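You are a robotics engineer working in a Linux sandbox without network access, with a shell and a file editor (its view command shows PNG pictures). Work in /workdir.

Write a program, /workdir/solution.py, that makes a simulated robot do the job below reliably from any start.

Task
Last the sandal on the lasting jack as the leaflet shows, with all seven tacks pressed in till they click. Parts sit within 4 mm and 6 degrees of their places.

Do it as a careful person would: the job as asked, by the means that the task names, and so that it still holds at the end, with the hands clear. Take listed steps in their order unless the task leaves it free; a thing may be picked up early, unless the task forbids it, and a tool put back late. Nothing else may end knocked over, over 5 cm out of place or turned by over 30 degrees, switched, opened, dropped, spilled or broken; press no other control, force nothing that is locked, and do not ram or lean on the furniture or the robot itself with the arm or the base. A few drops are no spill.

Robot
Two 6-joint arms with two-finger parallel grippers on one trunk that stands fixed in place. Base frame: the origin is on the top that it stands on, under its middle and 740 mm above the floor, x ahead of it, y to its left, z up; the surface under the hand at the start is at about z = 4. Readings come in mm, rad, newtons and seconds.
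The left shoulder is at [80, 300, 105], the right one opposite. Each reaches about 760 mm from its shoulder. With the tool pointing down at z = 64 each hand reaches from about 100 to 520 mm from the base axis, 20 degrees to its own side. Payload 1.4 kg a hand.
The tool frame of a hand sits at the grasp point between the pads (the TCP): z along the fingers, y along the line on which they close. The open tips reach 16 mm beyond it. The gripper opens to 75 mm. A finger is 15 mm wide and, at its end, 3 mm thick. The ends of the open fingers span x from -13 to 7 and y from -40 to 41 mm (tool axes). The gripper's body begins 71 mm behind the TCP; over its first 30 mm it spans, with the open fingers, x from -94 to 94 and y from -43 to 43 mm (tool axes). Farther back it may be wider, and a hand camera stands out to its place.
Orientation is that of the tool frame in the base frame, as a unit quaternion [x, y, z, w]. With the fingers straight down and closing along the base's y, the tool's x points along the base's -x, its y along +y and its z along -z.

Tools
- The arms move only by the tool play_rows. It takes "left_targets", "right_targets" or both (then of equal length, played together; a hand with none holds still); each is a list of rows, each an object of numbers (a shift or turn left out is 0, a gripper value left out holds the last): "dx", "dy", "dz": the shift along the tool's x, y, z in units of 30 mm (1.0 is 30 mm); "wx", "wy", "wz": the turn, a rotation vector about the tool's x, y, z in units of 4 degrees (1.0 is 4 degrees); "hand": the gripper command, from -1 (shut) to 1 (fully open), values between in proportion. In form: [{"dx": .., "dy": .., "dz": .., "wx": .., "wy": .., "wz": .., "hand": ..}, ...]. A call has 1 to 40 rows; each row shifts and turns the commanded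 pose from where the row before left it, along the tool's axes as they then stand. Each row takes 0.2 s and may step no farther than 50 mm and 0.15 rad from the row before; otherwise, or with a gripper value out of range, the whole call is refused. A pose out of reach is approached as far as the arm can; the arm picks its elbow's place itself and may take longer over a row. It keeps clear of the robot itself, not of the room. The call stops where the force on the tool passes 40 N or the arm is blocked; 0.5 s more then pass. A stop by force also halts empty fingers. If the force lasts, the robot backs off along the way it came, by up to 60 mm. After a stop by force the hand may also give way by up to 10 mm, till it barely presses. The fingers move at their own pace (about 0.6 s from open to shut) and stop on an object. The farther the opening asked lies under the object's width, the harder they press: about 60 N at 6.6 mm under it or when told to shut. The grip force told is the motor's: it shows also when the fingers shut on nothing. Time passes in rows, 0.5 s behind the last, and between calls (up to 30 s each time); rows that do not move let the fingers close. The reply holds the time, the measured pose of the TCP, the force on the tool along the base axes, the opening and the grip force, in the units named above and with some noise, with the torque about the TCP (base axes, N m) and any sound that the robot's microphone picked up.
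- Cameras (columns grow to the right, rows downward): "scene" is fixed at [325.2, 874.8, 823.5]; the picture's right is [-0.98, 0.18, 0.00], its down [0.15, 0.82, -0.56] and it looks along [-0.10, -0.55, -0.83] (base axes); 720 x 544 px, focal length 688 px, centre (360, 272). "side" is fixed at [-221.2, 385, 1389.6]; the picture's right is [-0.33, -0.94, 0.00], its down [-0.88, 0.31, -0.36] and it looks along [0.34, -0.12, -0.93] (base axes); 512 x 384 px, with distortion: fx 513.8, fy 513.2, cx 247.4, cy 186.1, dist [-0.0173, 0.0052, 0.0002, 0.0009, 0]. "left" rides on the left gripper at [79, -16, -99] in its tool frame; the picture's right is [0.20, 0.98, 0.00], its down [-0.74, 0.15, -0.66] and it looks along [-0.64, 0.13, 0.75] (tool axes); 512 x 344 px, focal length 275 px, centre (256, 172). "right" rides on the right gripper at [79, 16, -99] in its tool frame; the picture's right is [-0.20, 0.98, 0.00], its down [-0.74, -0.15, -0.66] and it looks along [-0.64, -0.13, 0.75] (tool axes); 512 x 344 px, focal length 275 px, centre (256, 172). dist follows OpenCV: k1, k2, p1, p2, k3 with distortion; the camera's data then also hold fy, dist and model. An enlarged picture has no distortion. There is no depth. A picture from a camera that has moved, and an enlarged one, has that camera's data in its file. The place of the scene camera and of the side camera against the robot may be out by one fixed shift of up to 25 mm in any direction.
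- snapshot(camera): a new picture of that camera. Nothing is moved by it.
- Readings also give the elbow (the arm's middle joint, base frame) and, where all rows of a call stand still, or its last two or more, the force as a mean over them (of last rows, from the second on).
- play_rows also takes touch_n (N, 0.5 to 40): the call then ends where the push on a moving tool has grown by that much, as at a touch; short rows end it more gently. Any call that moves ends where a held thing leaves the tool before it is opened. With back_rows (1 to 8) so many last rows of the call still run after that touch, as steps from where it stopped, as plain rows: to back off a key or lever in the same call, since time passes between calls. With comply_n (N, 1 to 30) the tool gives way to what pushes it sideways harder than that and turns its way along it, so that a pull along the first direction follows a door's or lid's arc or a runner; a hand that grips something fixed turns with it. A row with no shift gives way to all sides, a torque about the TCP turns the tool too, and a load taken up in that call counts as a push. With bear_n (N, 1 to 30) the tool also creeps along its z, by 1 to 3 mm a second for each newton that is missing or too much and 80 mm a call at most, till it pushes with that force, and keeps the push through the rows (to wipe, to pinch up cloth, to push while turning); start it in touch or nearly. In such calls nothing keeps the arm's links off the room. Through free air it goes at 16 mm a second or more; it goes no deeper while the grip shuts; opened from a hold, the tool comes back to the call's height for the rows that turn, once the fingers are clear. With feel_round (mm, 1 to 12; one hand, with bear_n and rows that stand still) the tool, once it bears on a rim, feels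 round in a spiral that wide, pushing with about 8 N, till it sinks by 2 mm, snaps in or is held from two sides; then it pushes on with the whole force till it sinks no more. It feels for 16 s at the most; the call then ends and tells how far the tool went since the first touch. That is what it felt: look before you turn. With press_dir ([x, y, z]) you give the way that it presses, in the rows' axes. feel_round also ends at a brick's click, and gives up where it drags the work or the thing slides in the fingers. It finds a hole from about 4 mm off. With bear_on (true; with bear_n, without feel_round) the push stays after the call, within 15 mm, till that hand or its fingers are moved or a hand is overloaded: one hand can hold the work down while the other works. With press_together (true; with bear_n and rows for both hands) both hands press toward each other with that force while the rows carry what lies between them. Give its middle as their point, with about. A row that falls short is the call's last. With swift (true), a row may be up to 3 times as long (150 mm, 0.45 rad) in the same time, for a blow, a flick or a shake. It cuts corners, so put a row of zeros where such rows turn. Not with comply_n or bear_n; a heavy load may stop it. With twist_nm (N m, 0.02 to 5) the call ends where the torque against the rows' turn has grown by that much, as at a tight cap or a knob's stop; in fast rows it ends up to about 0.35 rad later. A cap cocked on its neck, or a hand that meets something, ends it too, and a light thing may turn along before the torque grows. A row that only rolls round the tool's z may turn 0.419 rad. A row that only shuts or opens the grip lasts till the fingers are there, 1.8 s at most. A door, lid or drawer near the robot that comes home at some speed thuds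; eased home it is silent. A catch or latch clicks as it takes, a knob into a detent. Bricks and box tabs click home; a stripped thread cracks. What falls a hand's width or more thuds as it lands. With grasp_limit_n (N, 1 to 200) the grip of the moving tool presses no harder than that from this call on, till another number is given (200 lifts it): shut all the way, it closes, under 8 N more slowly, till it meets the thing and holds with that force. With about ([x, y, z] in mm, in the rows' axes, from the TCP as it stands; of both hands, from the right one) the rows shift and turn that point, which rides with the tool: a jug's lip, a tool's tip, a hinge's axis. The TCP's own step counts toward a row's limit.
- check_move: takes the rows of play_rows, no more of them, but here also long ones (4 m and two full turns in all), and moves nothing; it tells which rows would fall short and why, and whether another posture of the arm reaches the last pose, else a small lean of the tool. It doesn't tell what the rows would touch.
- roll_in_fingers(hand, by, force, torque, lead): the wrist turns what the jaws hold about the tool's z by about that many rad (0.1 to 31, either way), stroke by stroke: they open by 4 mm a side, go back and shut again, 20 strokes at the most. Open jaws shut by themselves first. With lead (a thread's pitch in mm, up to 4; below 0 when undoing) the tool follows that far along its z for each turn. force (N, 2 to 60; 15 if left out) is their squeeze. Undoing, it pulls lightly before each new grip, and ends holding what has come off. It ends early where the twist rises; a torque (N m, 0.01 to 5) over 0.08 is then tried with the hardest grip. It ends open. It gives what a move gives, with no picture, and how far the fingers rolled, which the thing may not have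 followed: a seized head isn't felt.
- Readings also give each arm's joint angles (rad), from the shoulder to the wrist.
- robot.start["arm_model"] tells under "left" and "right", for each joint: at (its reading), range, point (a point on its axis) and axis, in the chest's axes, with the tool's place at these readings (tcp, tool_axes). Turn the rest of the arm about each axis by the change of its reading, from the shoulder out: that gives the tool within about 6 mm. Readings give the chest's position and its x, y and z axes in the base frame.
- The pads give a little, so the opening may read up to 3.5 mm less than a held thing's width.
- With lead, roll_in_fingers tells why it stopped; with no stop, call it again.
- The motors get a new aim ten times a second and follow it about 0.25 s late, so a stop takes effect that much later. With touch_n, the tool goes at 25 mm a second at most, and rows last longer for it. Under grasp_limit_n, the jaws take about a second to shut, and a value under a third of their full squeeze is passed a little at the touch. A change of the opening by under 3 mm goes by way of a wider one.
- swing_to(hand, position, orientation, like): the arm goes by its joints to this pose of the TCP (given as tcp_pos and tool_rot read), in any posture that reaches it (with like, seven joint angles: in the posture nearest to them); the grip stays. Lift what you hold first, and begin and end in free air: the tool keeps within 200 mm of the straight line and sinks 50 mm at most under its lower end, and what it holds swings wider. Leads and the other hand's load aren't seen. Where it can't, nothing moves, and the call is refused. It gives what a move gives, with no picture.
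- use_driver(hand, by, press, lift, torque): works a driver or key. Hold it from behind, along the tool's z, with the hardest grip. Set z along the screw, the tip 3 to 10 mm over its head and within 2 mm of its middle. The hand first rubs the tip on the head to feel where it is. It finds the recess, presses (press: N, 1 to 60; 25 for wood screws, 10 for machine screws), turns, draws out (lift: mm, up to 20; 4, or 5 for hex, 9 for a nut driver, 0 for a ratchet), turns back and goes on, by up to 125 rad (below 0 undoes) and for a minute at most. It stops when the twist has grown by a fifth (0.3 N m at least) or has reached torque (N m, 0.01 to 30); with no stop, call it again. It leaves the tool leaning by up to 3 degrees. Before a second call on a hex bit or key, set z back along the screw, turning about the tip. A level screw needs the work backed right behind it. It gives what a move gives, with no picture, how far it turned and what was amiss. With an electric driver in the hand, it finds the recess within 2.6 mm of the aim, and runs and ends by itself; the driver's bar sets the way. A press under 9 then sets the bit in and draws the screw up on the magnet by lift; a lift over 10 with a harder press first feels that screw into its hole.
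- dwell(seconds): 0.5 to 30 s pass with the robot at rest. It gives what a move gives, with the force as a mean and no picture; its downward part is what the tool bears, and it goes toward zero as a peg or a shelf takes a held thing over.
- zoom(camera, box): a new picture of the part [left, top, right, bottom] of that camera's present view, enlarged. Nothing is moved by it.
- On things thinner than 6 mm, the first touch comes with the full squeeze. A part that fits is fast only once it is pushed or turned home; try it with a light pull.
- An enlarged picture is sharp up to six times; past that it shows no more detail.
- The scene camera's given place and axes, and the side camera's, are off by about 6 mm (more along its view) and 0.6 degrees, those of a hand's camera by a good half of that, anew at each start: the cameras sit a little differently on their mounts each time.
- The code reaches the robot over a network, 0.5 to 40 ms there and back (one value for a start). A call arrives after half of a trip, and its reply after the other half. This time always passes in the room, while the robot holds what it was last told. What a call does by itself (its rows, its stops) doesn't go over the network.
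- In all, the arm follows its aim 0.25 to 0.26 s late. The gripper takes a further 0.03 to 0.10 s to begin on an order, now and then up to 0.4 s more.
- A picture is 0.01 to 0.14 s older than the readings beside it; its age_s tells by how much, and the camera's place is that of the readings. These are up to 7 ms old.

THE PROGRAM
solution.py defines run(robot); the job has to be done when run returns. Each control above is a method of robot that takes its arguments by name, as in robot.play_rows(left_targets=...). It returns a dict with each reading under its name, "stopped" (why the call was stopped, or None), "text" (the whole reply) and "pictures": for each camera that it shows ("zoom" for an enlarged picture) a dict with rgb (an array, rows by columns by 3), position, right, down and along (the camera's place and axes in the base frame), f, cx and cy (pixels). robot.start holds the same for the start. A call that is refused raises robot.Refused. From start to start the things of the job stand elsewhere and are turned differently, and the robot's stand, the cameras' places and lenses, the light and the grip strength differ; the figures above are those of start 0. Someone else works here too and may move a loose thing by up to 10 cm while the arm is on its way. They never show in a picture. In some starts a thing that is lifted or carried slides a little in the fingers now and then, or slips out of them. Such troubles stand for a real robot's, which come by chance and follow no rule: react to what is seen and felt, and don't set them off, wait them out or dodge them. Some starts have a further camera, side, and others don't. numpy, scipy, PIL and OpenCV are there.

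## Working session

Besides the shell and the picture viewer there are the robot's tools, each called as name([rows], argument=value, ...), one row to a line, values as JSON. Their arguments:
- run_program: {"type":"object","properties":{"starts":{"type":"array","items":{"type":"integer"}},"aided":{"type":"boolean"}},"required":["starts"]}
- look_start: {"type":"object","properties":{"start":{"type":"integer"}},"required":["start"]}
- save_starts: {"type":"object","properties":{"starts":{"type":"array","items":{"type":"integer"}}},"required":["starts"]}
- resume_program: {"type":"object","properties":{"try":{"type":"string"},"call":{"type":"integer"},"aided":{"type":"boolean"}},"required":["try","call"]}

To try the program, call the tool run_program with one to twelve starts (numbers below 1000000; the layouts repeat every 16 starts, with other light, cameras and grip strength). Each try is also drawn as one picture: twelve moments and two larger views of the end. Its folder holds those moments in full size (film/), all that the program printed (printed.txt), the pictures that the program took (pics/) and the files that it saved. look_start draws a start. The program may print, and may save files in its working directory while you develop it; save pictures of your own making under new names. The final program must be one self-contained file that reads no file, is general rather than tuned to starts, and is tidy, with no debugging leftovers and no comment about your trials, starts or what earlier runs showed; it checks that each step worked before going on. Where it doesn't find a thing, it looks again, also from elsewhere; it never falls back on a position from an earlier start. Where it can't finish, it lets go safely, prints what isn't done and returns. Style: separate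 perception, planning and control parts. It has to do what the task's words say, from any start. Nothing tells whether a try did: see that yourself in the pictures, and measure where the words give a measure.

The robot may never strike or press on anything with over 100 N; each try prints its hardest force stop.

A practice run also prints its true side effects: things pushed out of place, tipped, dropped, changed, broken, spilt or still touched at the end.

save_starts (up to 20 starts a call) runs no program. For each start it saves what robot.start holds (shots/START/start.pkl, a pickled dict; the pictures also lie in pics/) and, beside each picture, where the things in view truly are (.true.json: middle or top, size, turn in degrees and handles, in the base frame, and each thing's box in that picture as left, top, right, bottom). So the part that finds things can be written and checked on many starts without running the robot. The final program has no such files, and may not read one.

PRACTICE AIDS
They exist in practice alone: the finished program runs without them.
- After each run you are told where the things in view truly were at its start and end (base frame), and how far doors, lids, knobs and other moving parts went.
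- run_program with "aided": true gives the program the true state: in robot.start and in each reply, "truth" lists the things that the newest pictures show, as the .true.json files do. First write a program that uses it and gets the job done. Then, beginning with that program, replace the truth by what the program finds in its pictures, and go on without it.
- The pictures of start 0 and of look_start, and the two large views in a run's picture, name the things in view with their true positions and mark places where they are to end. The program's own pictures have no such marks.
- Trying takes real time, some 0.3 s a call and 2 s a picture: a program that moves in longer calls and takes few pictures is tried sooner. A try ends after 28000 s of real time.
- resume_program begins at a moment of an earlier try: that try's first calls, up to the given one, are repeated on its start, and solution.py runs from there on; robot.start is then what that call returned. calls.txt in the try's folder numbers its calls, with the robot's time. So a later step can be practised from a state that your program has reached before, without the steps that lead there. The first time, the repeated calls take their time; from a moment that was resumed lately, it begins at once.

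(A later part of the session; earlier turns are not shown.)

```bash
cd /workdir; cat src/g_hands.py src/e_arm.py src/f_look.py
```

```text
# ======================================================================
# Control: taking things up, changing the hold, and bringing them to their places
# ======================================================================

class Handling(Lookout):
    def refit(self, thing, views, reach):
        """Updates the pose of a thing that is not in the hand which took the pictures."""
        leaning = all(abs(np.dot(rest[2, :3], thing.pose[2, :3])) < 0.995 for rest in thing.part.rests) and thing.part is not TACK
        tilt = 0.06 if leaning else 0.015
        fit = fit_shape(thing.part.mesh, thing.pose, views, reach, (8, 8, 2.5, tilt, tilt, 0.15), self.scene.blockers(thing))
        say("  refit", thing.part.name, round(fit.support, 2), round(fit.seen, 2), (thing.part.middle(fit.pose) - thing.middle).round(1), dpose(thing.pose, fit.pose))  #D
        draw("refit", views[-1], [(thing.part.mesh, fit.pose)])  #D
        if fit.support < 0.45 or fit.seen < min(0.15, 6 / thing.part.radius) or shade(thing.part, fit.pose, views[-1]) < -0.3:
            return False
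        thing.pose = fit.pose
        return True

    def seek_again(self, thing):
        """Looks for a thing around where it was."""
        self.views = []
        fit = self.examine(thing.part, thing.middle, [thing.pose], [thing])
        twin = any(t.part is thing.part and np.linalg.norm(t.middle - t.part.middle(fit.pose)) < 9 for t in self.scene.lying([thing]))
        if fit.merit > 0.68 and not twin:
            thing.pose = fit.pose
        else:
            self.scene.lose(thing)

    def feel_in_hand(self, arm, views, reach):
        """Updates the pose of the held thing in the fingers. Returns False if the pictures show that it is not there."""
        part = arm.held.part
        turns = np.array([0.04, 0.12, 0.04]) * (0.001 if part is TACK else 1)
        fit = fit_shape(part.mesh, arm.in_hand, views, reach, (3, 0.7, 3, *turns), self.scene.blockers(arm.held), arm.name)
        say("  in hand", part.name, round(fit.support, 2), round(fit.seen, 2), dpose(arm.in_hand @ pose(inv(arm.in_hand)[:3, 3]), fit.pose @ pose(inv(arm.in_hand)[:3, 3])))  #D
        draw("inhand", views[-1], [(part.mesh, views[-1].hand.tool @ fit.pose)])  #D
        if fit.seen < 0.12 or fit.support < 0.4:
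            return fit.seen < 0.12
        sight = unit(part.middle(fit.pose) - arm.calibration.mount()[:3, 3]) * (part is TACK)      # too small to tell its distance
        arm.hold(arm.held, shifted(fit.pose, sight * np.dot(sight, part.middle(arm.in_hand) - part.middle(fit.pose))))
        return True

    def size_up(self, thing, work, earlier=()):
        """Brings the open hand over a thing, or after an earlier look nearer to it, and measures it. Returns all the views."""
        arm, (back, reach) = work.arm, (16, 3) if earlier else (45, 8)
        before = thing.pose = thing.pose if earlier else work.way[-1]
        tool = shifted(thing.pose @ work.grasp.pose, -back * work.direction)
        if earlier:
            arm.move([tool])
        else:
            self.reach(arm, tool, work.opening)
        views = [*earlier, arm.look(apply(thing.pose, thing.part.corners), reach + 4)]
        if not self.refit(thing, views, reach):
            arm.back_out(14)
            self.seek_again(thing)
            thing.missed += [work.grasp.pose] * int(np.linalg.norm(thing.middle - thing.part.middle(before)) < 8)
            raise Trouble(f"the {thing.part.name} is not where it was")
        if thing.part is TACK:
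            thing.pose = spun_like(thing.pose, before)
        return views

    def close_on(self, thing, work, views=None):
        """Brings the open hand to a thing, by sight, and shuts it. Returns whether the fingers hold something."""
        arm, grasp = work.arm, work.grasp
        self.size_up(thing, work, views or self.size_up(thing, work))
        tool = thing.pose @ grasp.pose
        touching = grasp.touching and (thing.part is not INSOLE_PART or thing.lowest < 6)
        above = shifted(tool, -2.5 * touching * work.direction)
        arm.move([above], 7, free=False)
        arm.settle(above, within=0.8, along=0.7 * work.direction, tries=4, free=False)
        if touching:
            arm.touch_down(work.direction, 2.5)
        arm.grip(0, 60 if thing.part is LAST or thing.part is TACK and 5 < grasp.width < 20 else 25)
        self.views = []
        in_hand = inv(arm.pose) @ thing.pose
        say("  shut", thing.part.name, arm.opening, _STATE["reply"][arm.name + "_gripper_force"], "for", round(grasp.width, 1), dpose(tool, arm.pose))  #D
        arm.grasp = grasp
        arm.hold(thing, squeezed(in_hand, inv(grasp.pose)))
        return grasp.width - 5.5 < arm.opening < grasp.width * 1.1 + 3

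    def take(self, thing, goal, waiting=()):
        """Takes a thing up, after what hinders that. It is planned anew if the robot or a close look speaks against it."""
        waiting = [*waiting, thing]
        while other := hindrance(self.scene, thing, waiting):
            self.set_aside(other, waiting)
            waiting.append(other)
        for _ in range(14):
            work = plan_pick(self.scene, thing, goal)
            if work is None:
                break
            arm, tool = work.arm, work.way[-1] @ work.grasp.pose
            self.make_way(arm)
            if arm.may_reach(tool, work.opening):
                say("PICK", thing.part.name, arm.name, "width %.1f open %.1f cost %.2f+%.2f" % (work.grasp.width, work.opening, work.cost, work.grasp.cost), tool[:3, 2])  #D
                views = self.size_up(thing, work)
                as_planned = np.less(gap(tool, thing.pose @ work.grasp.pose), (2.5, 0.06)).all()
                if as_planned or pick_site(self.scene, thing).work(arm, work.grasp):
                    return self.pick(thing, work, views)
        self.seek_again(thing)
        raise Trouble(f"no hand can get at the {thing.part.name}")

    def pick(self, thing, work, views):
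        arm = work.arm
        if self.close_on(thing, work, views):
            start = arm.pose
            arm.move([shifted(start, T[:3, 3] - work.way[-1][:3, 3]) for T in work.way[-2::-1]], 10)
            arm.trail = []
            if self.feel_in_hand(arm, [arm.look(apply(thing.pose, thing.part.corners))], 4):
                return
            arm.move([shifted(start, 2 * Z)], 10, free=False)
        thing.missed.append(work.grasp.pose)
        self.let_go(arm, work)
        self.seek_again(thing)
        raise Trouble(f"the {thing.part.name} is not held as it should be")

    def let_go(self, arm, work):
        """Opens the hand and draws it back."""
        arm.hold(None)
        with contextlib.suppress(Stopped):
            arm.relax()
        arm.grip(work.opening)
        arm.trail = [plan_retreat(self.scene, arm, work.direction)]
        arm.back_out(12)

    def lay_down(self, work):
        arm, thing = work.arm, work.arm.held
        say("LAY", thing.part.name, work.way[-1][:3, 3])  #D
        self.reach(arm, work.way[0] @ inv(arm.in_hand))
        tool = work.way[-1] @ inv(arm.in_hand)
        arm.move([shifted(tool, (4 - min(tip_height(tool, work.grasp.width), 0)) * Z)], 10)
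        arm.touch_down(-Z, 4)
        self.let_go(arm, work)
        thing.pose, self.views = work.way[-1], []
        if not self.refit(thing, [arm.look(apply(thing.pose, thing.part.corners), 12)], 8):
            self.seek_again(thing)
        if thing not in self.scene.things:
            raise Trouble(f"the {thing.part.name} is lost")

    def set_aside(self, thing, waiting=()):
        """Lays a thing down on a free part of the bench."""
        say("SET ASIDE", thing.part.name)  #D
        thing.asides += 1
        if thing in self.scene.lying():
            self.take(thing, None, waiting)
        work = plan_laying_down(self.scene, next(arm for arm in self.arms if arm.held is thing))
        if work is None:
            raise Trouble(f"there is no room to lay the {thing.part.name} down")
        self.lay_down(work)

    def recover(self, afresh):
        """Draws the hands back into free air and checks what they hold. To start afresh, they lay it down."""
        for arm in self.arms:
            arm.back_out()
        for arm in self.arms:
            thing = arm.held
            if thing and arm.opening < arm.grasp.width - 7:
                say("LOST", thing.part.name)  #D
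                arm.hold(None)
                self.scene.lose(thing)
                self.views = []
            elif thing and (not self.feel_in_hand(arm, [arm.look(apply(thing.pose, thing.part.corners), 15)], 8) or afresh):
                if work := plan_laying_down(self.scene, arm):
                    self.lay_down(work)

    def hand_over(self, giver, T, goal):
        """Holds the thing up in the pose T, and has the other hand take it with a grasp that works at the goal."""
        thing, taker = giver.held, giver.partner
        say("HAND OVER", thing.part.name, T[:3, 3])  #D
        self.reach(giver, T @ inv(giver.in_hand))
        site = handover_site(self.scene, thing.part, thing.pose, giver, giver.q, giver.grasp, self.scene.hard_clouds([thing]))
        plan = plan_direct([taker], site, goal)
        if plan is None:
            raise Trouble(f"the {taker.name} hand cannot get at the {thing.part.name}")
        if not self.close_on(thing, plan[1]):
            self.let_go(taker, plan[1])
            giver.hold(thing, giver.in_hand)
            raise Trouble(f"the {taker.name} hand has missed the {thing.part.name}")
        self.let_go(giver, Work(giver, giver.grasp, None, thing.pose[:3, :3] @ giver.grasp.approach, giver.grasp.width + 12, 0))
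        self.park(giver)
        self.feel_in_hand(taker, [taker.look(apply(thing.pose, thing.part.corners))], 5)

    def fetch(self, thing, goal):
        """Gets a thing into a hand, with a hold that works at the goal. Returns the work to be done there."""
        for _ in range(7):
            if thing not in self.scene.things:
                raise Trouble(f"the {thing.part.name} is lost")
            arm = next((arm for arm in self.arms if arm.held is thing), None)
            if arm is None:
                self.take(thing, goal)
                continue
            hold = present_hold(arm)
            work = goal.work(arm, hold.grasp) or goal.eased(1.8).work(arm, hold.grasp)
            if any(arm.thudded for arm in self.arms):
                raise Trouble("something has fallen")
            if work:
                return work
            change = plan_change_of_hold(self.scene, thing, [hold], goal)
            if change is None:
                self.set_aside(thing)
            elif isinstance(change[2], Work):
                self.lay_down(change[2])
            else:
                self.hand_over(arm, change[2], goal)
        raise Trouble(f"no hold on the {thing.part.name} suits its place")


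# ======================================================================
# Control: one arm with its gripper and its camera
# ======================================================================

class Trouble(Exception):
    """A step did not go as planned."""


class Stopped(Trouble):
    """The robot ended a move before its last row."""


class Barred(Stopped):
    """The robot kept the arm from a pose."""


def eased(length):
    """The shares of a way at which its rows end; the length is given in longest rows."""
    for count in itertools.count(1):
        k = np.arange(count)
        pace = np.minimum(np.minimum((k + 1) / 2.2, ((count - k) / 3.6) ** 1.6), 1)
        if pace.sum() >= length:
            return np.cumsum(pace) / pace.sum()


class Arm:
    """Poses and joint angles are the true ones, by the calibration, unless they are called readings."""

    STIFFNESS = np.array([80, 80, 80, 10, 10, 10.0])        # N m / rad
    FRICTION = np.array([2.6, 5.5, 5.5, 4.5, 2.8, 2.7]) / 1000      # rad by which a moving joint trails
    STICTION = np.array([6, 10, 12, 10, 10, 8]) / 1000              # and by which a resting one may stick
    MOST_LEAD = 0.19        # rad; an arm that trails by more counts as blocked
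    BENDING = 0.09          # what the links give, as a share of what the motors give

    def __init__(self, robot, name):
        self.robot, self.name = robot, name
        self.kin = Kinematics(robot.start["arm_model"][name], np.round(np.array(robot.start["chest position"]) / 5) * 5)
        self.heading, self.bias, self.stand, self.held, self.in_hand = np.zeros(6), np.zeros(6), 0, None, None
        self.grasp = self.partner = None
        self.lens, self.mounts, self.barred, self.trail = robot.start["pictures"][name], [], [], []
        self.snapped = self.thudded = False     # what has been heard while this arm moved
        self.doubt = 0.0        # how little the commanded pose is known since a move was cut short (0 to 1)
        self.read(robot.start)
        self.command, self.parked = self.kin.forward(self.q_read), False
        self.calibration = Calibration(self.kin, inv(self.reading) @ told_pose(self.lens))
        self.balls = hand_balls(np.sign(self.calibration.told_mount[1, 3]))

    def read(self, reply):
        self.reading = pose(reply[self.name + "_tcp_pos"], Rotation.from_quat(reply[self.name + "_tool_rot"]).as_matrix())
        self.q_read = self.kin.inverse(self.kin.level @ self.reading)
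        self.opening, self.force = reply[self.name + "_opening"], np.array(reply[self.name + "_ft_force"])

    @property
    def q(self):
        return self.q_read + self.calibration.error(self.q_read, self.heading)

    @property
    def pose(self):
        return self.kin.forward(self.q)

    @property
    def camera(self):
        return self.pose @ self.calibration.mount()

    def learn_camera(self, views):
        """Takes the camera's told mount and its colour cast from all its pictures so far."""
        mounts = np.array(self.mounts)
        self.calibration.told_mount = pose(mounts[:, :3, 3].mean(0), Rotation.from_matrix(mounts[:, :3, :3]).mean().as_matrix())
        self.calibration.bench_hue = bench_hue(views)
        for view in views:
            view.update()

    def level(self, change):
        self.kin.level, self.command = change @ self.kin.level, change @ self.command

    def margin(self, q):
        """How far (rad) postures are from the joints' ends, and from those that the robot does not allow."""
        margin = np.array(self.kin.margin(q - self.calibration.values[:6]))
        folded = (margin > 0) & ((q[..., 2] > 2.0) | (np.abs(q[..., 0]) > 1.5))
        if folded.any():
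            room = guarded_room(self.kin, q[folded], 20) - 60 * np.maximum(q[folded][:, 2] - 2.45, 0)
            margin[folded] = np.minimum(margin[folded], LEAST_MARGIN + (room + 22) / 190)
        for barred in self.barred:
            margin = np.minimum(margin, joint_span(q, barred) / 200 - 0.1)
        return margin

    def hold(self, thing, in_hand=None):
        self.held, self.in_hand = thing, in_hand
        if thing:
< truncated lines 296-389 >
...sture if it is refused."""
        q = self.kin.inverse(tool)
        if guarded_room(self.kin, q, opening) > 30:
            return True
        if abs(opening - self.opening) > 3:
            self.grip(opening)
        rows = self.rows([self.kin.forward(q - self.calibration.error(q) + self.bias)])
        allowed = "no clear posture" not in self.robot.check_move(**{self.name + "_targets": rows})["text"]
        self.barred += [q] * (not allowed)
        say("  may reach", self.name, tool[:3, 3].round(), allowed)  #D
        return allowed

    def paced(self, postures, step):
        """Rows along a fine chain of postures that start and end gently."""
        if np.isnan(postures).any() or self.margin(postures[1:]).min() < min(self.margin(postures[0]), 0) - 0.01:
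            raise Trouble(f"the {self.name} arm cannot reach that far")
        tools = self.kin.forward(postures)
        gaps = np.array([gap(a, b) for a, b in zip(tools, tools[1:])])
        strain = np.abs([self.carrying(q) for q in postures[::-6]]).max(0)
        turns = np.abs(np.diff(postures, axis=0)) / np.maximum(0.8 * (self.MOST_LEAD - strain) - 0.015, 0.02)
        run = np.r_[0, np.cumsum(np.c_[gaps / [step, min(0.125, step / 180)], turns].max(1) + 1e-9)]
        marks = eased(run[-1]) * run[-1]
        return np.column_stack([np.interp(marks, run, joint) for joint in postures.T])

    def travel(self, route, opening=None):
        step, self.trail = 26 if self.held and self.held.part is LAST else 43, []
        self.follow(np.concatenate([self.paced(np.linspace(a, b, 30), step) for a, b in zip([self.q] + route, route)]), opening)

    def line(self, poses, step):
        poses = [self.pose] + list(poses)
        self.trail += poses[:-1]
        fine = [blend(a, b, share) for a, b in zip(poses, poses[1:]) for share in np.arange(6) / 6] + poses[-1:]
        return self.paced(self.kin.inverse(np.array(fine)), step)

    def move(self, poses, step=14, opening=None, free=True):
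        """Moves the tool in straight lines through poses."""
        self.follow(self.line(poses, step), opening, free=free)

    def back_out(self, step=8):
        """Goes back, without the loops, along the straight moves made since the tool was last in free air."""
        poses, k = [self.pose], len(self.trail)
        while k > 0:
            k = next((n for n in range(k) if gap(self.trail[n], poses[-1])[0] < 9), k - 1)
            poses.append(self.trail[k])
        if len(poses) > 1:
            self.move(poses[1:], step, free=False)
        self.trail = []

    def settle(self, T, point=(0, 0, 8), within=0.5, along=Z, tries=8, free=True):
        """Nudges the arm till a point of the tool is where the pose T puts it; along one direction it may be farther off.

        The joints stick and slip, so each nudge uses only the few that promise the least scatter.
        """
        weights = np.eye(3) - 0.7 * np.outer(along, along)
        for attempt in range(tries):
            q, now = self.q, self.pose
            miss = np.r_[weights @ (apply(T, point) - apply(now, point)), 25 * rotvec(T @ inv(now))]
            say("    settle", miss.round(1))  #D
            if np.linalg.norm(miss) > 4 or np.linalg.norm(miss[3:]) > 0.8:
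                self.move([T], 8, free=free)
                if attempt and np.linalg.norm(miss[:3]) > 4 and gap(now, self.pose)[0] < 0.6:
                    raise Trouble(f"the {self.name} hand is held up")
            elif np.linalg.norm(miss[:3]) < within * (1 + attempt / 10):
                break
            else:
                points, axes, _ = self.kin.joint_lines(q)
                levers, best = np.c_[np.cross(axes, apply(now, point) - points) @ weights, 25 * axes], (np.inf, 0)
                for joints in (list(c) for n in (1, 2, 3) for c in itertools.combinations(range(6), n)):
                    turns = np.zeros(6)
                    turns[joints] = np.linalg.lstsq(levers[joints].T, miss, rcond=None)[0]
                    cost = ((turns @ levers - miss) ** 2).sum() + ((0.0016 * levers[joints]) ** 2).sum() + 200 * turns @ turns
                    best = (cost, turns) if cost < best[0] else best
                self.follow([q + best[1]], free=free)

    def grip(self, opening, force=200):
        self.play([self.command], opening, grasp_limit_n=force)

    def touch_down(self, direction, expected, most=8.0):
        """Creeps along a direction till the tool is held up, about the expected distance on. Returns how far it went."""
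        start, ahead = self.pose, expected + 1.5
        while True:
            self.move([shifted(start, ahead * direction)], 4, free=False)
            gone = np.dot(self.pose[:3, 3] - start[:3, 3], direction)
            say("  touch", round(ahead, 1), round(gone, 1), self.force)  #D
            if ahead - gone > 1.4 or ahead > expected + most:
                return gone
            ahead += 2.0

    def press(self, poses, point, force, step=4):
        """Moves through poses while a point of the tool pushes with a force (N), or with what a soft posture bears.

        Returns by how much the links then bend, so that the tool is not as far along as it reads.
        """
        path = self.line(poses, step)
        path, lead = np.r_[path, path[-1:]], self.give(path[-1], force, point)
        shares = np.minimum(0.5 + np.arange(len(path)) / 4, 1) * min(self.MOST_LEAD / np.abs(lead).max(), 1)
        with contextlib.suppress(Stopped):
            self.follow(path, press=np.outer(shares, lead), free=False)
        return self.BENDING * np.dot(apply(self.command, point) - apply(self.reading, point), unit(force))

    def relax(self):
        """Takes away what the command leads by, so that the tool presses on nothing."""
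        self.play([self.kin.forward(self.q_read + self.bias + self.carrying(self.q))])

    def look(self, points=None, border=6.0):
        """A picture, enlarged so that it just holds these points with a border (mm) around them."""
        width, height = self.lens["rgb"].shape[1::-1]
        span = width
        if points is not None:
            seen = apply(inv(self.camera), points)
            depth = np.maximum(seen[:, 2:], 30)
            pixels = self.lens["f"] * seen[:, :2] / depth + [self.lens["cx"], self.lens["cy"]]
            margin = self.lens["f"] * border / depth
            low, high = np.maximum((pixels - margin).min(0), 0), np.minimum((pixels + margin).max(0), [width, height])
            span = max(((high - low) * [1, width / height]).max(), width / 6)
        if span > 0.85 * width:
            picture = self.robot.snapshot(camera=self.name)["pictures"][self.name]
        else:
            size = np.array([span, span * height / width])
            corner = np.clip((low + high - size) / 2, 0, [width, height] - size)
            picture = self.robot.zoom(camera=self.name, box=[float(v) for v in np.r_[corner, corner + size]])["pictures"]["zoom"]
        self.mounts.append(inv(self.reading) @ told_pose(picture))
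        view = View(picture, self.calibration, self.heading, self.hand, self.beside)
        keep_view(self, view)  #D
        return view

    @property
    def hand(self):
        return Hand(self.name, (self.name, self.stand), self.pose, self.opening, self.held and (self.held.part.mesh, self.in_hand))

    @property
    def beside(self):
        return None if self.partner.parked else self.partner.hand

    def viewpoint(self, q):
        return Viewpoint(self.lens, self.calibration.mount(), self.hand._replace(tool=self.kin.forward(q)), self.beside)


# ======================================================================
# Control: moving the arms about, and looking for things
# ======================================================================

SURVEY = {"left": [(0.22, -0.25, 1.81, 1.37, 1.15, 0.24), (0.47, -0.21, 1.64, 1.14, 0.95, 1.48), (0.49, 0.06, 1.76, 0.82, 1.03, 1.55),
                   (0.69, 0.43, 1.12, 1.17, 0.94, 1.37), (0.82, 0.06, 1.45, 1.41, 1.42, 1.76), (0.91, 0.01, 1.64, 1.12, 2.12, -1.0),
                   (0.89, -0.52, 2.07, 1.07, 2.08, -1.6), (1.01, 0.09, 1.66, 1.33, 2.24, -1.75)],
          "right": [(0.55, 0.39, 1.16, 1.36, 1.0, 0.4), (0.56, -0.44, 1.81, 1.34, 1.18, 0.81), (0.27, -0.41, 2.15, 0.96, 0.96, 1.76),
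                    (0.18, 0.01, 1.53, 1.36, 0.84, 1.66), (0.79, 0.53, 1.02, 1.45, 0.97, 1.18), (1.02, -0.07, 1.84, 1.42, 2.29, -0.94),
                    (0.97, 0.3, 1.35, 0.98, 2.23, -1.72), (1.03, -0.41, 1.74, 1.31, 2.1, -1.69)]}


class Lookout:
    """Moves the arms through free air and keeps the scene up to date."""

    def __init__(self, robot):
        self.robot = robot
        self.arms = [Arm(robot, "left"), Arm(robot, "right")]
        self.arms[0].partner, self.arms[1].partner = self.arms[::-1]
        self.scene = Scene(self.arms)
        self.views = []     # the pictures of the bench taken since anything on it was last moved
        self.sought = 0     # how many of the lost things have been searched for

    def make_way(self, arm):
        if not arm.partner.parked and not arm.partner.held:
            self.park(arm.partner)

    def go(self, arm, q, opening=None):
        if q is not PARK:
            self.make_way(arm)
        if arm.margin(q) < 0:
            raise Trouble(f"the {arm.name} arm cannot reach that far")
        other, load = arm.partner, apply(arm.in_hand, arm.held.part.sketch) if arm.held else None
        free = posture_room(arm, q[None], arm.opening, Obstacles(arm_clouds(other, other.q, other.opening)))[0] > -3
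        route = free and plan_route(arm, q, max(arm.opening, opening or 0), self.scene.around(arm), load)
        if not route:
            arm.barred += [q] * (q is not PARK)
            raise Trouble(f"the {arm.name} arm finds no free route")
        arm.travel(route, opening)

    def reach(self, arm, tool, opening=None):
        self.go(arm, arm.kin.inverse(tool), opening)

    def park(self, arm):
        self.go(arm, PARK)
        arm.parked = True

    def survey(self):
        """Calibrates the arms on the bench, finds the jack, and levels the base frame by it."""
        for arm in self.arms:
            arm.travel([arm.q - [0, 0.27, 0, 0, 0, 0]])
        for turn in (0, 0.25, -0.25):
            for arm in self.arms:
                for q in SURVEY[arm.name]:
                    self.go(arm, np.array(q) + [turn, 0, 0, 0, 0, 0])
                    self.views.append(arm.look())
                arm.learn_camera([view for view in self.views if view.calibration is arm.calibration])
            support = calibrate(self.views)
            jack = find_jack(self.views)
            say("calibration", support, "jack", jack.merit, jack.pose[:3, 3])  #D
            if np.median(support) > 40 and jack.merit > 0.5:
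                break
        else:
            raise Trouble("the lasting jack is not to be seen")
        self.scene.jack = pose(jack.pose[:3, 3] * [1, 1, 0], rot(Z * math.atan2(jack.pose[1, 0], jack.pose[0, 0])))
        for arm in self.arms:
            arm.level(self.scene.jack @ inv(jack.pose))
        for view in self.views:
            view.update()

    def peek(self, middle, radius, earlier=(), zoom=False):
        """A picture of a place from a free hand, from another side than the earlier ones."""
        plan = plan_view(self.scene, [arm for arm in self.arms if not arm.held], middle, radius, earlier)
        if plan is None:
            return []
        if not plan[0].partner.parked:
            self.park(plan[0].partner)
        self.go(*plan, OPEN)
        self.views.append(plan[0].look(middle[None] if zoom else None, 1.5 * radius + 12))
        return self.views[-1:]

    def cover(self, hunting=False, visited=None, most=8):
        """Takes pictures of the parts of the bench that the present ones show least."""
        visited = [] if visited is None else visited
        for _ in range(most):
            place, lack = blind_spot(self.views, self.scene.jack, self.scene.footprints(), visited, hunting)
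            say("  blind spot", place.round(), round(lack, 2))  #D
            if lack < 0.3 and not hunting:
                break
            self.peek(place, 70, best_views(self.views, place, 30, 2))
            visited.append(place)

    def view_closely(self, middle, radius):
        """Enlarged pictures of a place from two sides."""
        views = self.peek(middle, radius, zoom=True)
        views += self.peek(middle, radius, views, zoom=True)
        if not views:
            raise Trouble("no hand is free to look")
        return views

    def examine(self, part, middle, expected=(), without=()):
        """The best fit of a part near a place."""
        views = self.view_closely(middle, part.radius)
        blockers = [(BENCH, self.scene.jack)] + [(t.part.mesh, t.pose) for t in self.scene.lying(without) if t.part is not TACK]
        fit = Search(part, middle, views, [(LEAFLET, self.scene.jack)], blockers).best(expected)
        say("  examined", part.name, middle.round(), part.middle(fit.pose).round(), round(fit.support, 2), round(fit.merit, 2))  #D
        return fit

    def view_sandal(self):
        return self.view_closely(apply(self.scene.thing(LAST).pose, LAST.centre * [1, 1, 0]), 75)

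    def take_stock(self, part, rejected, **where):
        """Adds to the scene what the present pictures show of a kind of part; doubtful ones get a closer look."""
        for fit in self.scene.find(part, self.views, self.scene.missing(part), rejected, **where):
            middle = part.middle(fit.pose)
            if 0.42 < fit.merit < SURE:
                fit = self.examine(part, middle, [fit.pose])
            twin = any(t.part is part and np.linalg.norm(t.middle - part.middle(fit.pose)) < 9 for t in self.scene.lying())
            if fit.merit > 0.68 and not twin:
                self.scene.things.append(Thing(part, fit.pose))
            else:
                rejected.append(middle)

    def find_missing(self, needed, rounds=6):
        """Looks for all that is not in the scene, till at least the needed kind of part is at hand."""
        rejected, visited, self.sought = collections.defaultdict(list), [], len(self.scene.lost)
        self.cover(most=12)
        for attempt in range(rounds):
            for part in (LAST, INSOLE_PART, HEEL, BAND, VAMP, SHANK_PART, TACK):
                if self.scene.missing(part) > 0:
                    self.take_stock(part, rejected[part], everywhere=attempt % 3 == 2)
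                if self.scene.missing(part) > 0 and attempt % 3 == 1 and any(t.placed for t in self.scene.things):
                    self.view_sandal()
                    self.take_stock(part, rejected[part], on_sole=True)
            at_hand = any(t.part is needed and not t.placed for t in self.scene.things)
            if at_hand and (attempt >= 2 or not any(self.scene.missing(part) > 0 for part in PARTS)):
                return
            self.cover(True, visited, 2)
        raise Trouble(f"no {needed.name} is to be seen")
```

```bash
cd /workdir; sed -n 1,400p src/d2_transfer.py
```

```text
# ======================================================================
# Planning: which hand takes a thing how, and where it changes its hold
# ======================================================================

class Thing:
    def __init__(self, part, T, placed=False):
        self.part, self.pose, self.placed = part, T, placed
        self.missed = []    # the poses of the grasps that have failed on it
        self.asides = 0     # how often it was to be set aside

    @property
    def middle(self):
        return self.part.middle(self.pose)

    @property
    def lowest(self):
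        return apply(self.pose, self.part.corners)[:, 2].min()

    @property
    def cloud(self):
        return apply(self.pose, self.part.cloud)

    @property
    def light(self):
        """Whether a finger may brush it."""
        return not self.placed and self.part is not LAST

    def lies_on(self, other):
        """Whether it lies on a larger thing, or leans on it."""
        points, under = self.cloud[::3], other.cloud
        away, nearest = cKDTree(under).query(points, distance_upper_bound=4)
        near = np.isfinite(away)
        raised = self.middle[2] > other.lowest or self.part in (VAMP, BAND)
        return self.part.radius < other.part.radius and raised and near.any() and (points[near, 2] - under[nearest[near], 2]).max() > 0


def tack_place(hole):
    return pose([*hole, TAB_TOP if hole[1] else INSOLE])


class Scene:
    """What is known of the bench."""

    def __init__(self, arms):
        self.arms, self.jack, self.things, self.lost = arms, None, [], []
        self.trunk = robot_shape(arms)
        self.robot = [(self.trunk.surface(9), 5.0)]

    def thing(self, part):
        return next((t for t in self.things if t.part is part), None)

    def loose(self, part):
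        return [t for t in self.things if t.part is part and not t.placed]

    def lose(self, thing):
        self.things.remove(thing)
        self.lost.append(thing)

    def tack_at(self, hole):
        """The tack that stands in a hole."""
        place = self.thing(LAST).pose @ tack_place(hole)
        return next((t for t in self.lying() if t.part is TACK and t.pose[2, 2] > 0.95 and gap(t.pose, place)[0] < 8), None)

    def with_only(self, things):
        scene = copy.copy(self)
        scene.things = list(things)
        return scene

    def assembly(self, without=()):
        """The last with all that is on it, as one shape in the last's frame."""
        last = self.thing(LAST)
        return joined([t.part.mesh.moved(inv(last.pose) @ t.pose) for t in self.things if t.placed and t not in without])

    def base_for(self, thing):
        """The shape that a thing is put on, and its pose."""
        return (JACK, self.jack) if thing.part is LAST else (self.assembly([thing]), self.thing(LAST).pose)

    def move_assembly(self, T):
        change = T @ inv(self.thing(LAST).pose)
        for thing in self.things:
            if thing.placed:
                thing.pose = change @ thing.pose

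    def may_bear(self, part, T):
        """Whether what a part is put on, the jack or the last on it, can have this pose."""
        return np.less(gap(T @ LAST_ON_JACK if part is LAST else T, self.jack @ LAST_ON_JACK), (11, 4.5 * DEG)).all()

    def inspect(self, thing, guesses, views, stale=(), offsets=()):
        """Measures a thing on the jack or the last, together with what it is on. Returns its pose there, or None."""
        part, (shape, base), found = thing.part, self.base_for(thing), []
        for reach, guess in itertools.product((3.5, 9), guesses):
            bodies = [Body(shape, base, (1.5, 1.5, 1, 0.01, 0.01, 0.02)),
                      Body(part.mesh, base @ guess, reach * np.array([0.8, 0.8, 0.8, 0.012, 0.012, 0.012]), None, stale)]
            under, fit = fit_shapes(bodies, views, reach, samples=450, offsets=dict(offsets))
            say("  inspected %.2f %.2f | %.2f %.2f" % (under.support, under.seen, fit.support, fit.seen), dpose(under.pose, fit.pose))  #D
            fit.support *= self.may_bear(part, under.pose)
            found.append((under.support + fit.support - 0.03 * len(found), under, fit))
            if min(under.support, fit.support) > 0.72:
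                break
        _, under, fit = max(found, key=lambda fit: fit[0])
        for view in [v for v in views if v not in stale]:  #D
            draw("i", view, [(shape, under.drawn[view]), (part.mesh, fit.drawn[view])])  #D
        if fit.support < 0.45:
            return None
        if part is not LAST:
            self.move_assembly(under.pose)
        thing.pose = fit.pose
        return inv(under.pose) @ fit.pose

    def missing(self, part):
        return (sum(map(len, HOLES.values())) if part is TACK else 1) - sum(t.part is part for t in self.things)

    def find(self, part, views, count, rejected, everywhere=False, on_sole=False):
        """Fits for parts that are not yet known. Grey parts are told from grey furniture only when asked."""
        ignored = [(LEAFLET, self.jack)] + [(NEXT_TABLES, self.jack)] * (part is not LAST)
        if part in GREY_PARTS and not everywhere:
            ignored += [(JACK, self.jack), (self.trunk, pose())]
        return find_parts(part, views, self.jack, [(t.part, t.pose) for t in self.lying()], count, ignored, rejected, on_sole)

    def blockers(self, thing):
        """The posed shapes that may hide some of a thing."""
        near = [t for t in self.lying([thing]) if np.linalg.norm(t.middle - thing.middle) < t.part.radius + thing.part.radius + 20]
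        return [(BENCH, self.jack)] + [(t.part.mesh, t.pose) for t in near]

    def footprints(self):
        furniture = [apply(self.jack, points) for points, _ in furniture_clouds()[:3]]
        return np.concatenate(furniture + [self.robot[0][0]] + [t.cloud for t in self.lying()])

    def lying(self, without=()):
        held = [arm.held for arm in self.arms]
        return [t for t in self.things if t not in without and t not in held]

    def hard_clouds(self, without=(), close=False):
        """What a hand must not touch. Unless it works close to the sandal, it gives that a wide berth."""
        things = [(t.cloud, 2.0 if not t.placed else 0.4 if close else 9.0) for t in self.lying(without) if not t.light]
        return self.robot + [(apply(self.jack, points), slack) for points, slack in furniture_clouds()] + things

    def soft_clouds(self, without=()):
        return [(t.cloud, 1.0) for t in self.lying(without) if t.light]

    def around(self, arm, without=()):
        """All that this arm must keep clear of on its way."""
        other = arm.partner
        clouds = arm_clouds(other, other.q, other.opening)
        if other.held and other.held not in without:
            clouds.append((other.held.cloud, 1.0))
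        if self.jack is None:
            unknown = box([0, 1], [-700, 700], [0, 500]).moved(pose([490, 0, 0], rot(Y * 30 * DEG)))
            return Obstacles(clouds + self.robot + [(unknown.surface(25), 10.0)], floor=100.0)
        return Obstacles(clouds + self.hard_clouds(without) + self.soft_clouds(without))


@functools.lru_cache(None)
def part_obstacles(part):
    return Obstacles([(part.cloud, 0.0)], floor=-1e4)


@functools.lru_cache(None)
def usable_grasps(part):
    """The grasps in which the closing fingers meet only what they are to hold, centred on it and with its true width."""
    grasps = []
    for grasp in part.grasps:
        x, y, z = apply(inv(grasp.pose), part.cloud).T
        rear, front, inner = (np.interp(-z, -FINGER_SECTIONS[:, 0], FINGER_SECTIONS[:, k]) for k in (1, 2, 3))
        between = (z < FINGERTIP) & (x > rear) & (x < front) & (np.abs(y) < grasp.width / 2 + 14)
        if between.any():
            low, high = (y + inner)[between].min(), (y - inner)[between].max()
            if high - low < min(grasp.width * 1.3 + 4, OPEN - 10):
                extra = min(abs(high - low - grasp.width) * 0.1, 0.6)
                grasps.append(grasp._replace(pose=grasp.pose @ pose(Y * (low + high) / 2), width=high - low, cost=grasp.cost + extra))
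    return grasps


def rough_costs(arm, poses, grasps, floor=0.0):
    """For each pose of a part and each grasp: a cost from the joints' ranges and the floor alone, or infinity."""
    tools = poses[..., None, :, :] @ np.array([g.pose for g in grasps])
    tips = tip_height(tools, np.array([g.width + 8 for g in grasps])) + [2.5 * g.touching for g in grasps]
    body = (tools[..., 2, :3] @ arm.balls[:, :3].T + tools[..., 2, 3:] - arm.balls[:, 3]).min(-1) - 3
    costs, free = np.full(tips.shape, np.inf), np.minimum(tips, body) > floor
    margin = arm.margin(arm.kin.inverse(tools[free]))
    costs[free] = np.where(margin > LEAST_MARGIN, 4 * np.maximum(0.3 - margin, 0), np.inf)
    return costs


Work = collections.namedtuple("Work", "arm grasp way direction opening cost")
Work.__doc__ = """How a hand works at a site.

The held part goes along the way (poses, from free air to where it rests); the empty hand comes in
along the direction, or leaves against it, with this opening.
"""
BACKINGS = np.array([0, 4, 9, 16, 28, 45.0])


def present_hold(arm):
    return Work(arm, arm.grasp._replace(pose=inv(arm.in_hand), cost=0), None, None, None, 0)


class Site:
    """Where a part lies or is to go: the ways there, of which the least number of poses must be passed."""

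    def __init__(self, part, ways, hard, soft=None, least=None, spares=(24, 12), grasps=None, by_sight=False):
        self.part, self.ways, self.hard, self.soft, self.spares, self.by_sight = part, ways, hard, soft, spares, by_sight
        self.least = least or len(ways[0])
        self.grasps = usable_grasps(part) if grasps is None else grasps
        self.known, self.rough = {}, {}

    def eased(self, by):
        return Site(self.part, self.ways, self.hard.eased(by), self.soft, self.least, self.spares, self.grasps)

    def rough_costs(self, arm, grasps):
        ends = np.array([[way[0], way[self.least - 1]] for way in self.ways])
        return rough_costs(arm, ends, grasps, self.hard.floor).max(1)

    def bounds(self, arm):
        """For each of the grasps, the least that it can cost."""
        if arm not in self.rough:
            self.rough[arm] = self.rough_costs(arm, self.grasps)
        return self.rough[arm].min(0)

    def best(self, arm, k):
        if (arm, k) not in self.known:
            self.bounds(arm)
            self.known[arm, k] = self.work(arm, self.grasps[k], self.rough[arm][:, k])
        return self.known[arm, k]

    def all(self, arms):
        works = [self.best(arm, k) for arm in arms for k in np.flatnonzero(np.isfinite(self.bounds(arm)))]
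        return sorted(filter(None, works), key=lambda work: work.cost + work.grasp.cost)

    def least_cost(self, arms):
        least = np.inf
        for bound, a, k in sorted((bound + self.grasps[k].cost, a, k) for a, arm in enumerate(arms) for k, bound in enumerate(self.bounds(arm))):
            work = bound < least and self.best(arms[a], k)
            least = min(least, work.cost + work.grasp.cost) if work else least
        return least

    def work(self, arm, grasp, rough=None):
        """The cheapest way to work here with one grasp, or None."""
        rough = self.rough_costs(arm, [grasp])[:, 0] if rough is None else rough
        best = None
        for k in np.argsort(rough, kind="stable"):
            if rough[k] >= (best.cost - 0.3 if best else np.inf):
                break
            found = self.along(arm, grasp, self.ways[k], rough[k])
            best = found if found and (not best or found.cost < best.cost) else best
        return best

    def along(self, arm, grasp, way, cost):
        tools = shifted(way @ grasp.pose, -2.5 * grasp.touching * way[:, :3, :3] @ grasp.approach)
        q = arm.kin.inverse(tools)
        count = np.cumprod(arm.margin(q) > LEAST_MARGIN).sum()
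        if count < self.least:
            return None
        if self.part is LAST:
            cost += 25 * max(np.abs(arm.give(q[0], LAST_WEIGHT * Z, apply(inv(grasp.pose), LAST_BALANCE))).max() - 0.07, 0)
        count = np.cumprod(posture_room(arm, q[:count], grasp.width, self.hard) > 0).sum()
        for n in range(count, self.least - 1, -1):
            found = self.way_in(arm, grasp, way[n - 1], tools[n - 1])
            if found:
                short = 0.02 * np.linalg.norm(way[n - 1, :3, 3] - way[-1, :3, 3])
                return Work(arm, grasp, way[:n], found[1], found[2], cost + short + found[0])
        return None

    def way_in(self, arm, grasp, T, tool):
        """The cost, direction and opening with which the empty hand best gets to the tool pose."""
        directions, best = [T[:3, :3] @ grasp.approach], None
        directions += [d for d in (tool[:3, 2], -Z) if np.dot(d, directions[0]) < 0.99 and np.dot(d, tool[:3, 2]) > 0.3]
        for (k, direction), spare in itertools.product(enumerate(directions), self.spares):
            opening = min(OPEN, grasp.width + spare)
            cost = 0.1 * k + 0.5 * self.spares.index(spare)
            if best and best[0] <= cost:
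                continue
            tools = shifted(tool, -BACKINGS[:, None] * direction)
            q = arm.kin.inverse(tools)
            if arm.margin(q).min() < LEAST_MARGIN:
                continue
            own = part_obstacles(self.part).hand_room(inv(T) @ tools, opening, arm.balls).min()
            room = posture_room(arm, q, opening, self.hard) if own > 0.8 else [-1]
            if min(room) < 0 or room[-1] < 5:
                continue
            guard = guarded_room(arm.kin, q[0], opening)
            if guard < -25:
                continue
            cost += 0.3 * max(3.5 - own, 0) + 0.15 * max(3 - min(room), 0) + 0.1 * max(12 - guard, 0)
            if self.soft:
                brush = min(self.soft.hand_room(tools, opening, arm.balls).min(), self.soft.finger_room(tool, grasp.width))
                cost += 0.3 * max(2.5 - brush, 0) + 4 * (brush < -0.5) + max(-brush, 0) * 0.5
            if self.by_sight:
                middle = self.part.middle(T)
                rays = unit(carried(tools[3::2], arm.calibration.mount()[None, :3, 3]) - middle) * np.arange(16, 120, 4)[:, None]
                cost += 1.5 * (self.hard.ball_room(middle + rays, 2.0).min(1) < 0).sum()
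            if not best or cost < best[0]:
                best = cost, direction, opening
        return best


def lifted(T, heights):
    return shifted(T, np.outer(heights, Z))


def escape(thing, others):
    """The least level shift after which none of the others overhangs a thing, or None."""
    cell, own = 2.5, thing.cloud
    corner = own[:, :2].min(0) - 8 * cell
    tops = np.full((np.ptp(own[:, :2], axis=0) / cell).astype(int) + 17, -np.inf)
    for other in others:
        cells = np.floor((other.cloud[:, :2] - corner) / cell).astype(int)
        near = ((cells >= 0) & (cells < tops.shape)).all(1)
        np.maximum.at(tops, tuple(cells[near].T), other.cloud[near, 2])

    def free(shift):
        return (tops[tuple((((own + shift)[:, :2] - corner) / cell).astype(int).T)] < own[:, 2] + 2).all()

    if free(0 * Z):
        return 0 * Z
    for far in (4, 8, 13):
        ways = np.array([way for way in compass(12) if free(far * way)])
        if len(ways):
            return (far + 2) * ways[np.argmax(ways @ ways.sum(0))]
    return None


def pick_site(scene, thing):
    """The ways to take a thing up. Where none leaves the usual room around the hand, less will do."""
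    part, lowest = thing.part, thing.lowest
    floor = lowest if part.radius < 60 or lowest < 6 else 0.0
    clouds, soft = ([(points[points[:, 2] > floor + 2.5], slack) for points, slack in clouds]
                    for clouds in (scene.hard_clouds([thing], close=lowest > 70), scene.soft_clouds([thing])))
    hard, soft = Obstacles(clouds, floor - 0.01), Obstacles(soft, -1e4)
    aside = [shifted(thing.pose, [70 * d + 30 * Z, 50 * d + 12 * Z, 20 * d + 8 * Z, 0 * Z]) for d in compass(12)]

    def passable(way):
        return not scrapes(part, [blend(a, b, share) for a, b in zip(way[:2], way[1:]) for share in (0, 0.3, 0.6, 1)], hard)

    up, shift = [lifted(thing.pose, (45, 25, 10, 0))], escape(thing, [t for t in scene.lying([thing]) if t.light])
    if part is not LAST and shift is not None and shift.any():
        up = list(filter(passable, [shifted(thing.pose, [shift + 45 * Z, shift + 20 * Z, shift + 2 * Z, 0 * Z])])) or up
    covered_over = not (part is LAST and thing.pose[2, 2] > 0.98) and scrapes(part, lifted(thing.pose, np.arange(20, 55, 5)), hard, -3)
    for less, sideways in itertools.product((0, 1.7, 3.4, 5), (True,) if covered_over else (False, True)):
        ways = list(filter(passable, aside)) or up if sideways else up
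        grasps = [g._replace(cost=g.cost + less + 1.5 * sum(np.less(gap(g.pose, bad), (8, 0.4)).all() for bad in thing.missed))
                  for g in usable_grasps(part)]
        hard = Obstacles([(points, max(slack - less, -1)) for points, slack in clouds], floor - 0.01) if less else hard
        turns = part.turns[::2] if sideways and part is TACK else part.turns
        site = Site(part, [way @ turn for way in ways for turn in turns], hard, soft, spares=(24, 12, 7), grasps=grasps, by_sight=part.radius < 60)
        if np.isfinite(site.least_cost(scene.arms)):
            break
    return site


def push_site(scene, tack):
    return Site(TACK, (tack.pose @ TACK.turns)[:, None], Obstacles(scene.hard_clouds([tack], close=True)), None, 1, (0,), pushing_grasps())


def pick_cost(scene, thing):
    return pick_site(scene, thing).least_cost(scene.arms)


def under_the_work(scene, thing):
    """Whether the sandal on the jack would keep the hands from a thing that lies near."""
    if np.linalg.norm(thing.middle - apply(scene.jack @ LAST_ON_JACK, LAST.centre)) > 200 + thing.part.radius:
        return False
    alone, later = scene.with_only([thing]), scene.with_only([thing])
    for part, place in PLACES.items():
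        later.things.append(Thing(part, scene.jack @ LAST_ON_JACK @ place, placed=True))
    return thing.asides < 3 and pick_cost(later, thing) > max(pick_cost(alone, thing) + 1.5, 3)


def hindrance(scene, thing, spared):
    """A loose thing, not one of the spared, that lies on a thing or keeps the hands from it."""
    cost = pick_cost(scene, thing)
    for other in scene.lying([thing, *spared]):
        if other.placed or other.asides > 2 or np.linalg.norm(other.middle - thing.middle) > other.part.radius + thing.part.radius + 40:
            continue
        hinders = other.lies_on(thing) or escape(thing, [other]) is None and escape(other, [thing]) is not None
        if cost > 4 and not hinders:
            hinders = pick_cost(scene.with_only(scene.lying([other])), thing) < cost - 3 and pick_cost(scene, other) < cost - 1
        if hinders and plan_pick(scene, other, None):
            return other
    return None


def scrapes(part, poses, obstacles, room=-1.5):
    return obstacles.ball_room(carried(np.array(poses), part.cloud[::4]), 0.0).min() < room


def goal_site(scene, thing, place):
    """The ways onto the jack or the last for a thing whose place is given in the last's frame."""
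    part = thing.part
    last = scene.jack @ LAST_ON_JACK if part is LAST else scene.thing(LAST).pose
    hard, least = Obstacles(scene.hard_clouds([thing], close=True)), None
    if part in (VAMP, BAND):
        stops, ways, least = np.array([250, 236, 222, 211, 204, 196]), [], 4
        hard = hard.eased(-1.4)
        for lift in (3, 6, 8):
            way = np.array([pose([x, 0, TAB_TOP + lift + np.interp(x, [210, 236], [0, 2.5])]) for x in stops])
            clear = part_obstacles(LAST).ball_room(carried(way, part.cloud[::3]), 0.0).min(1)
            ways.append(way[:max(np.cumprod(clear > 1.7).sum(), least)])
```

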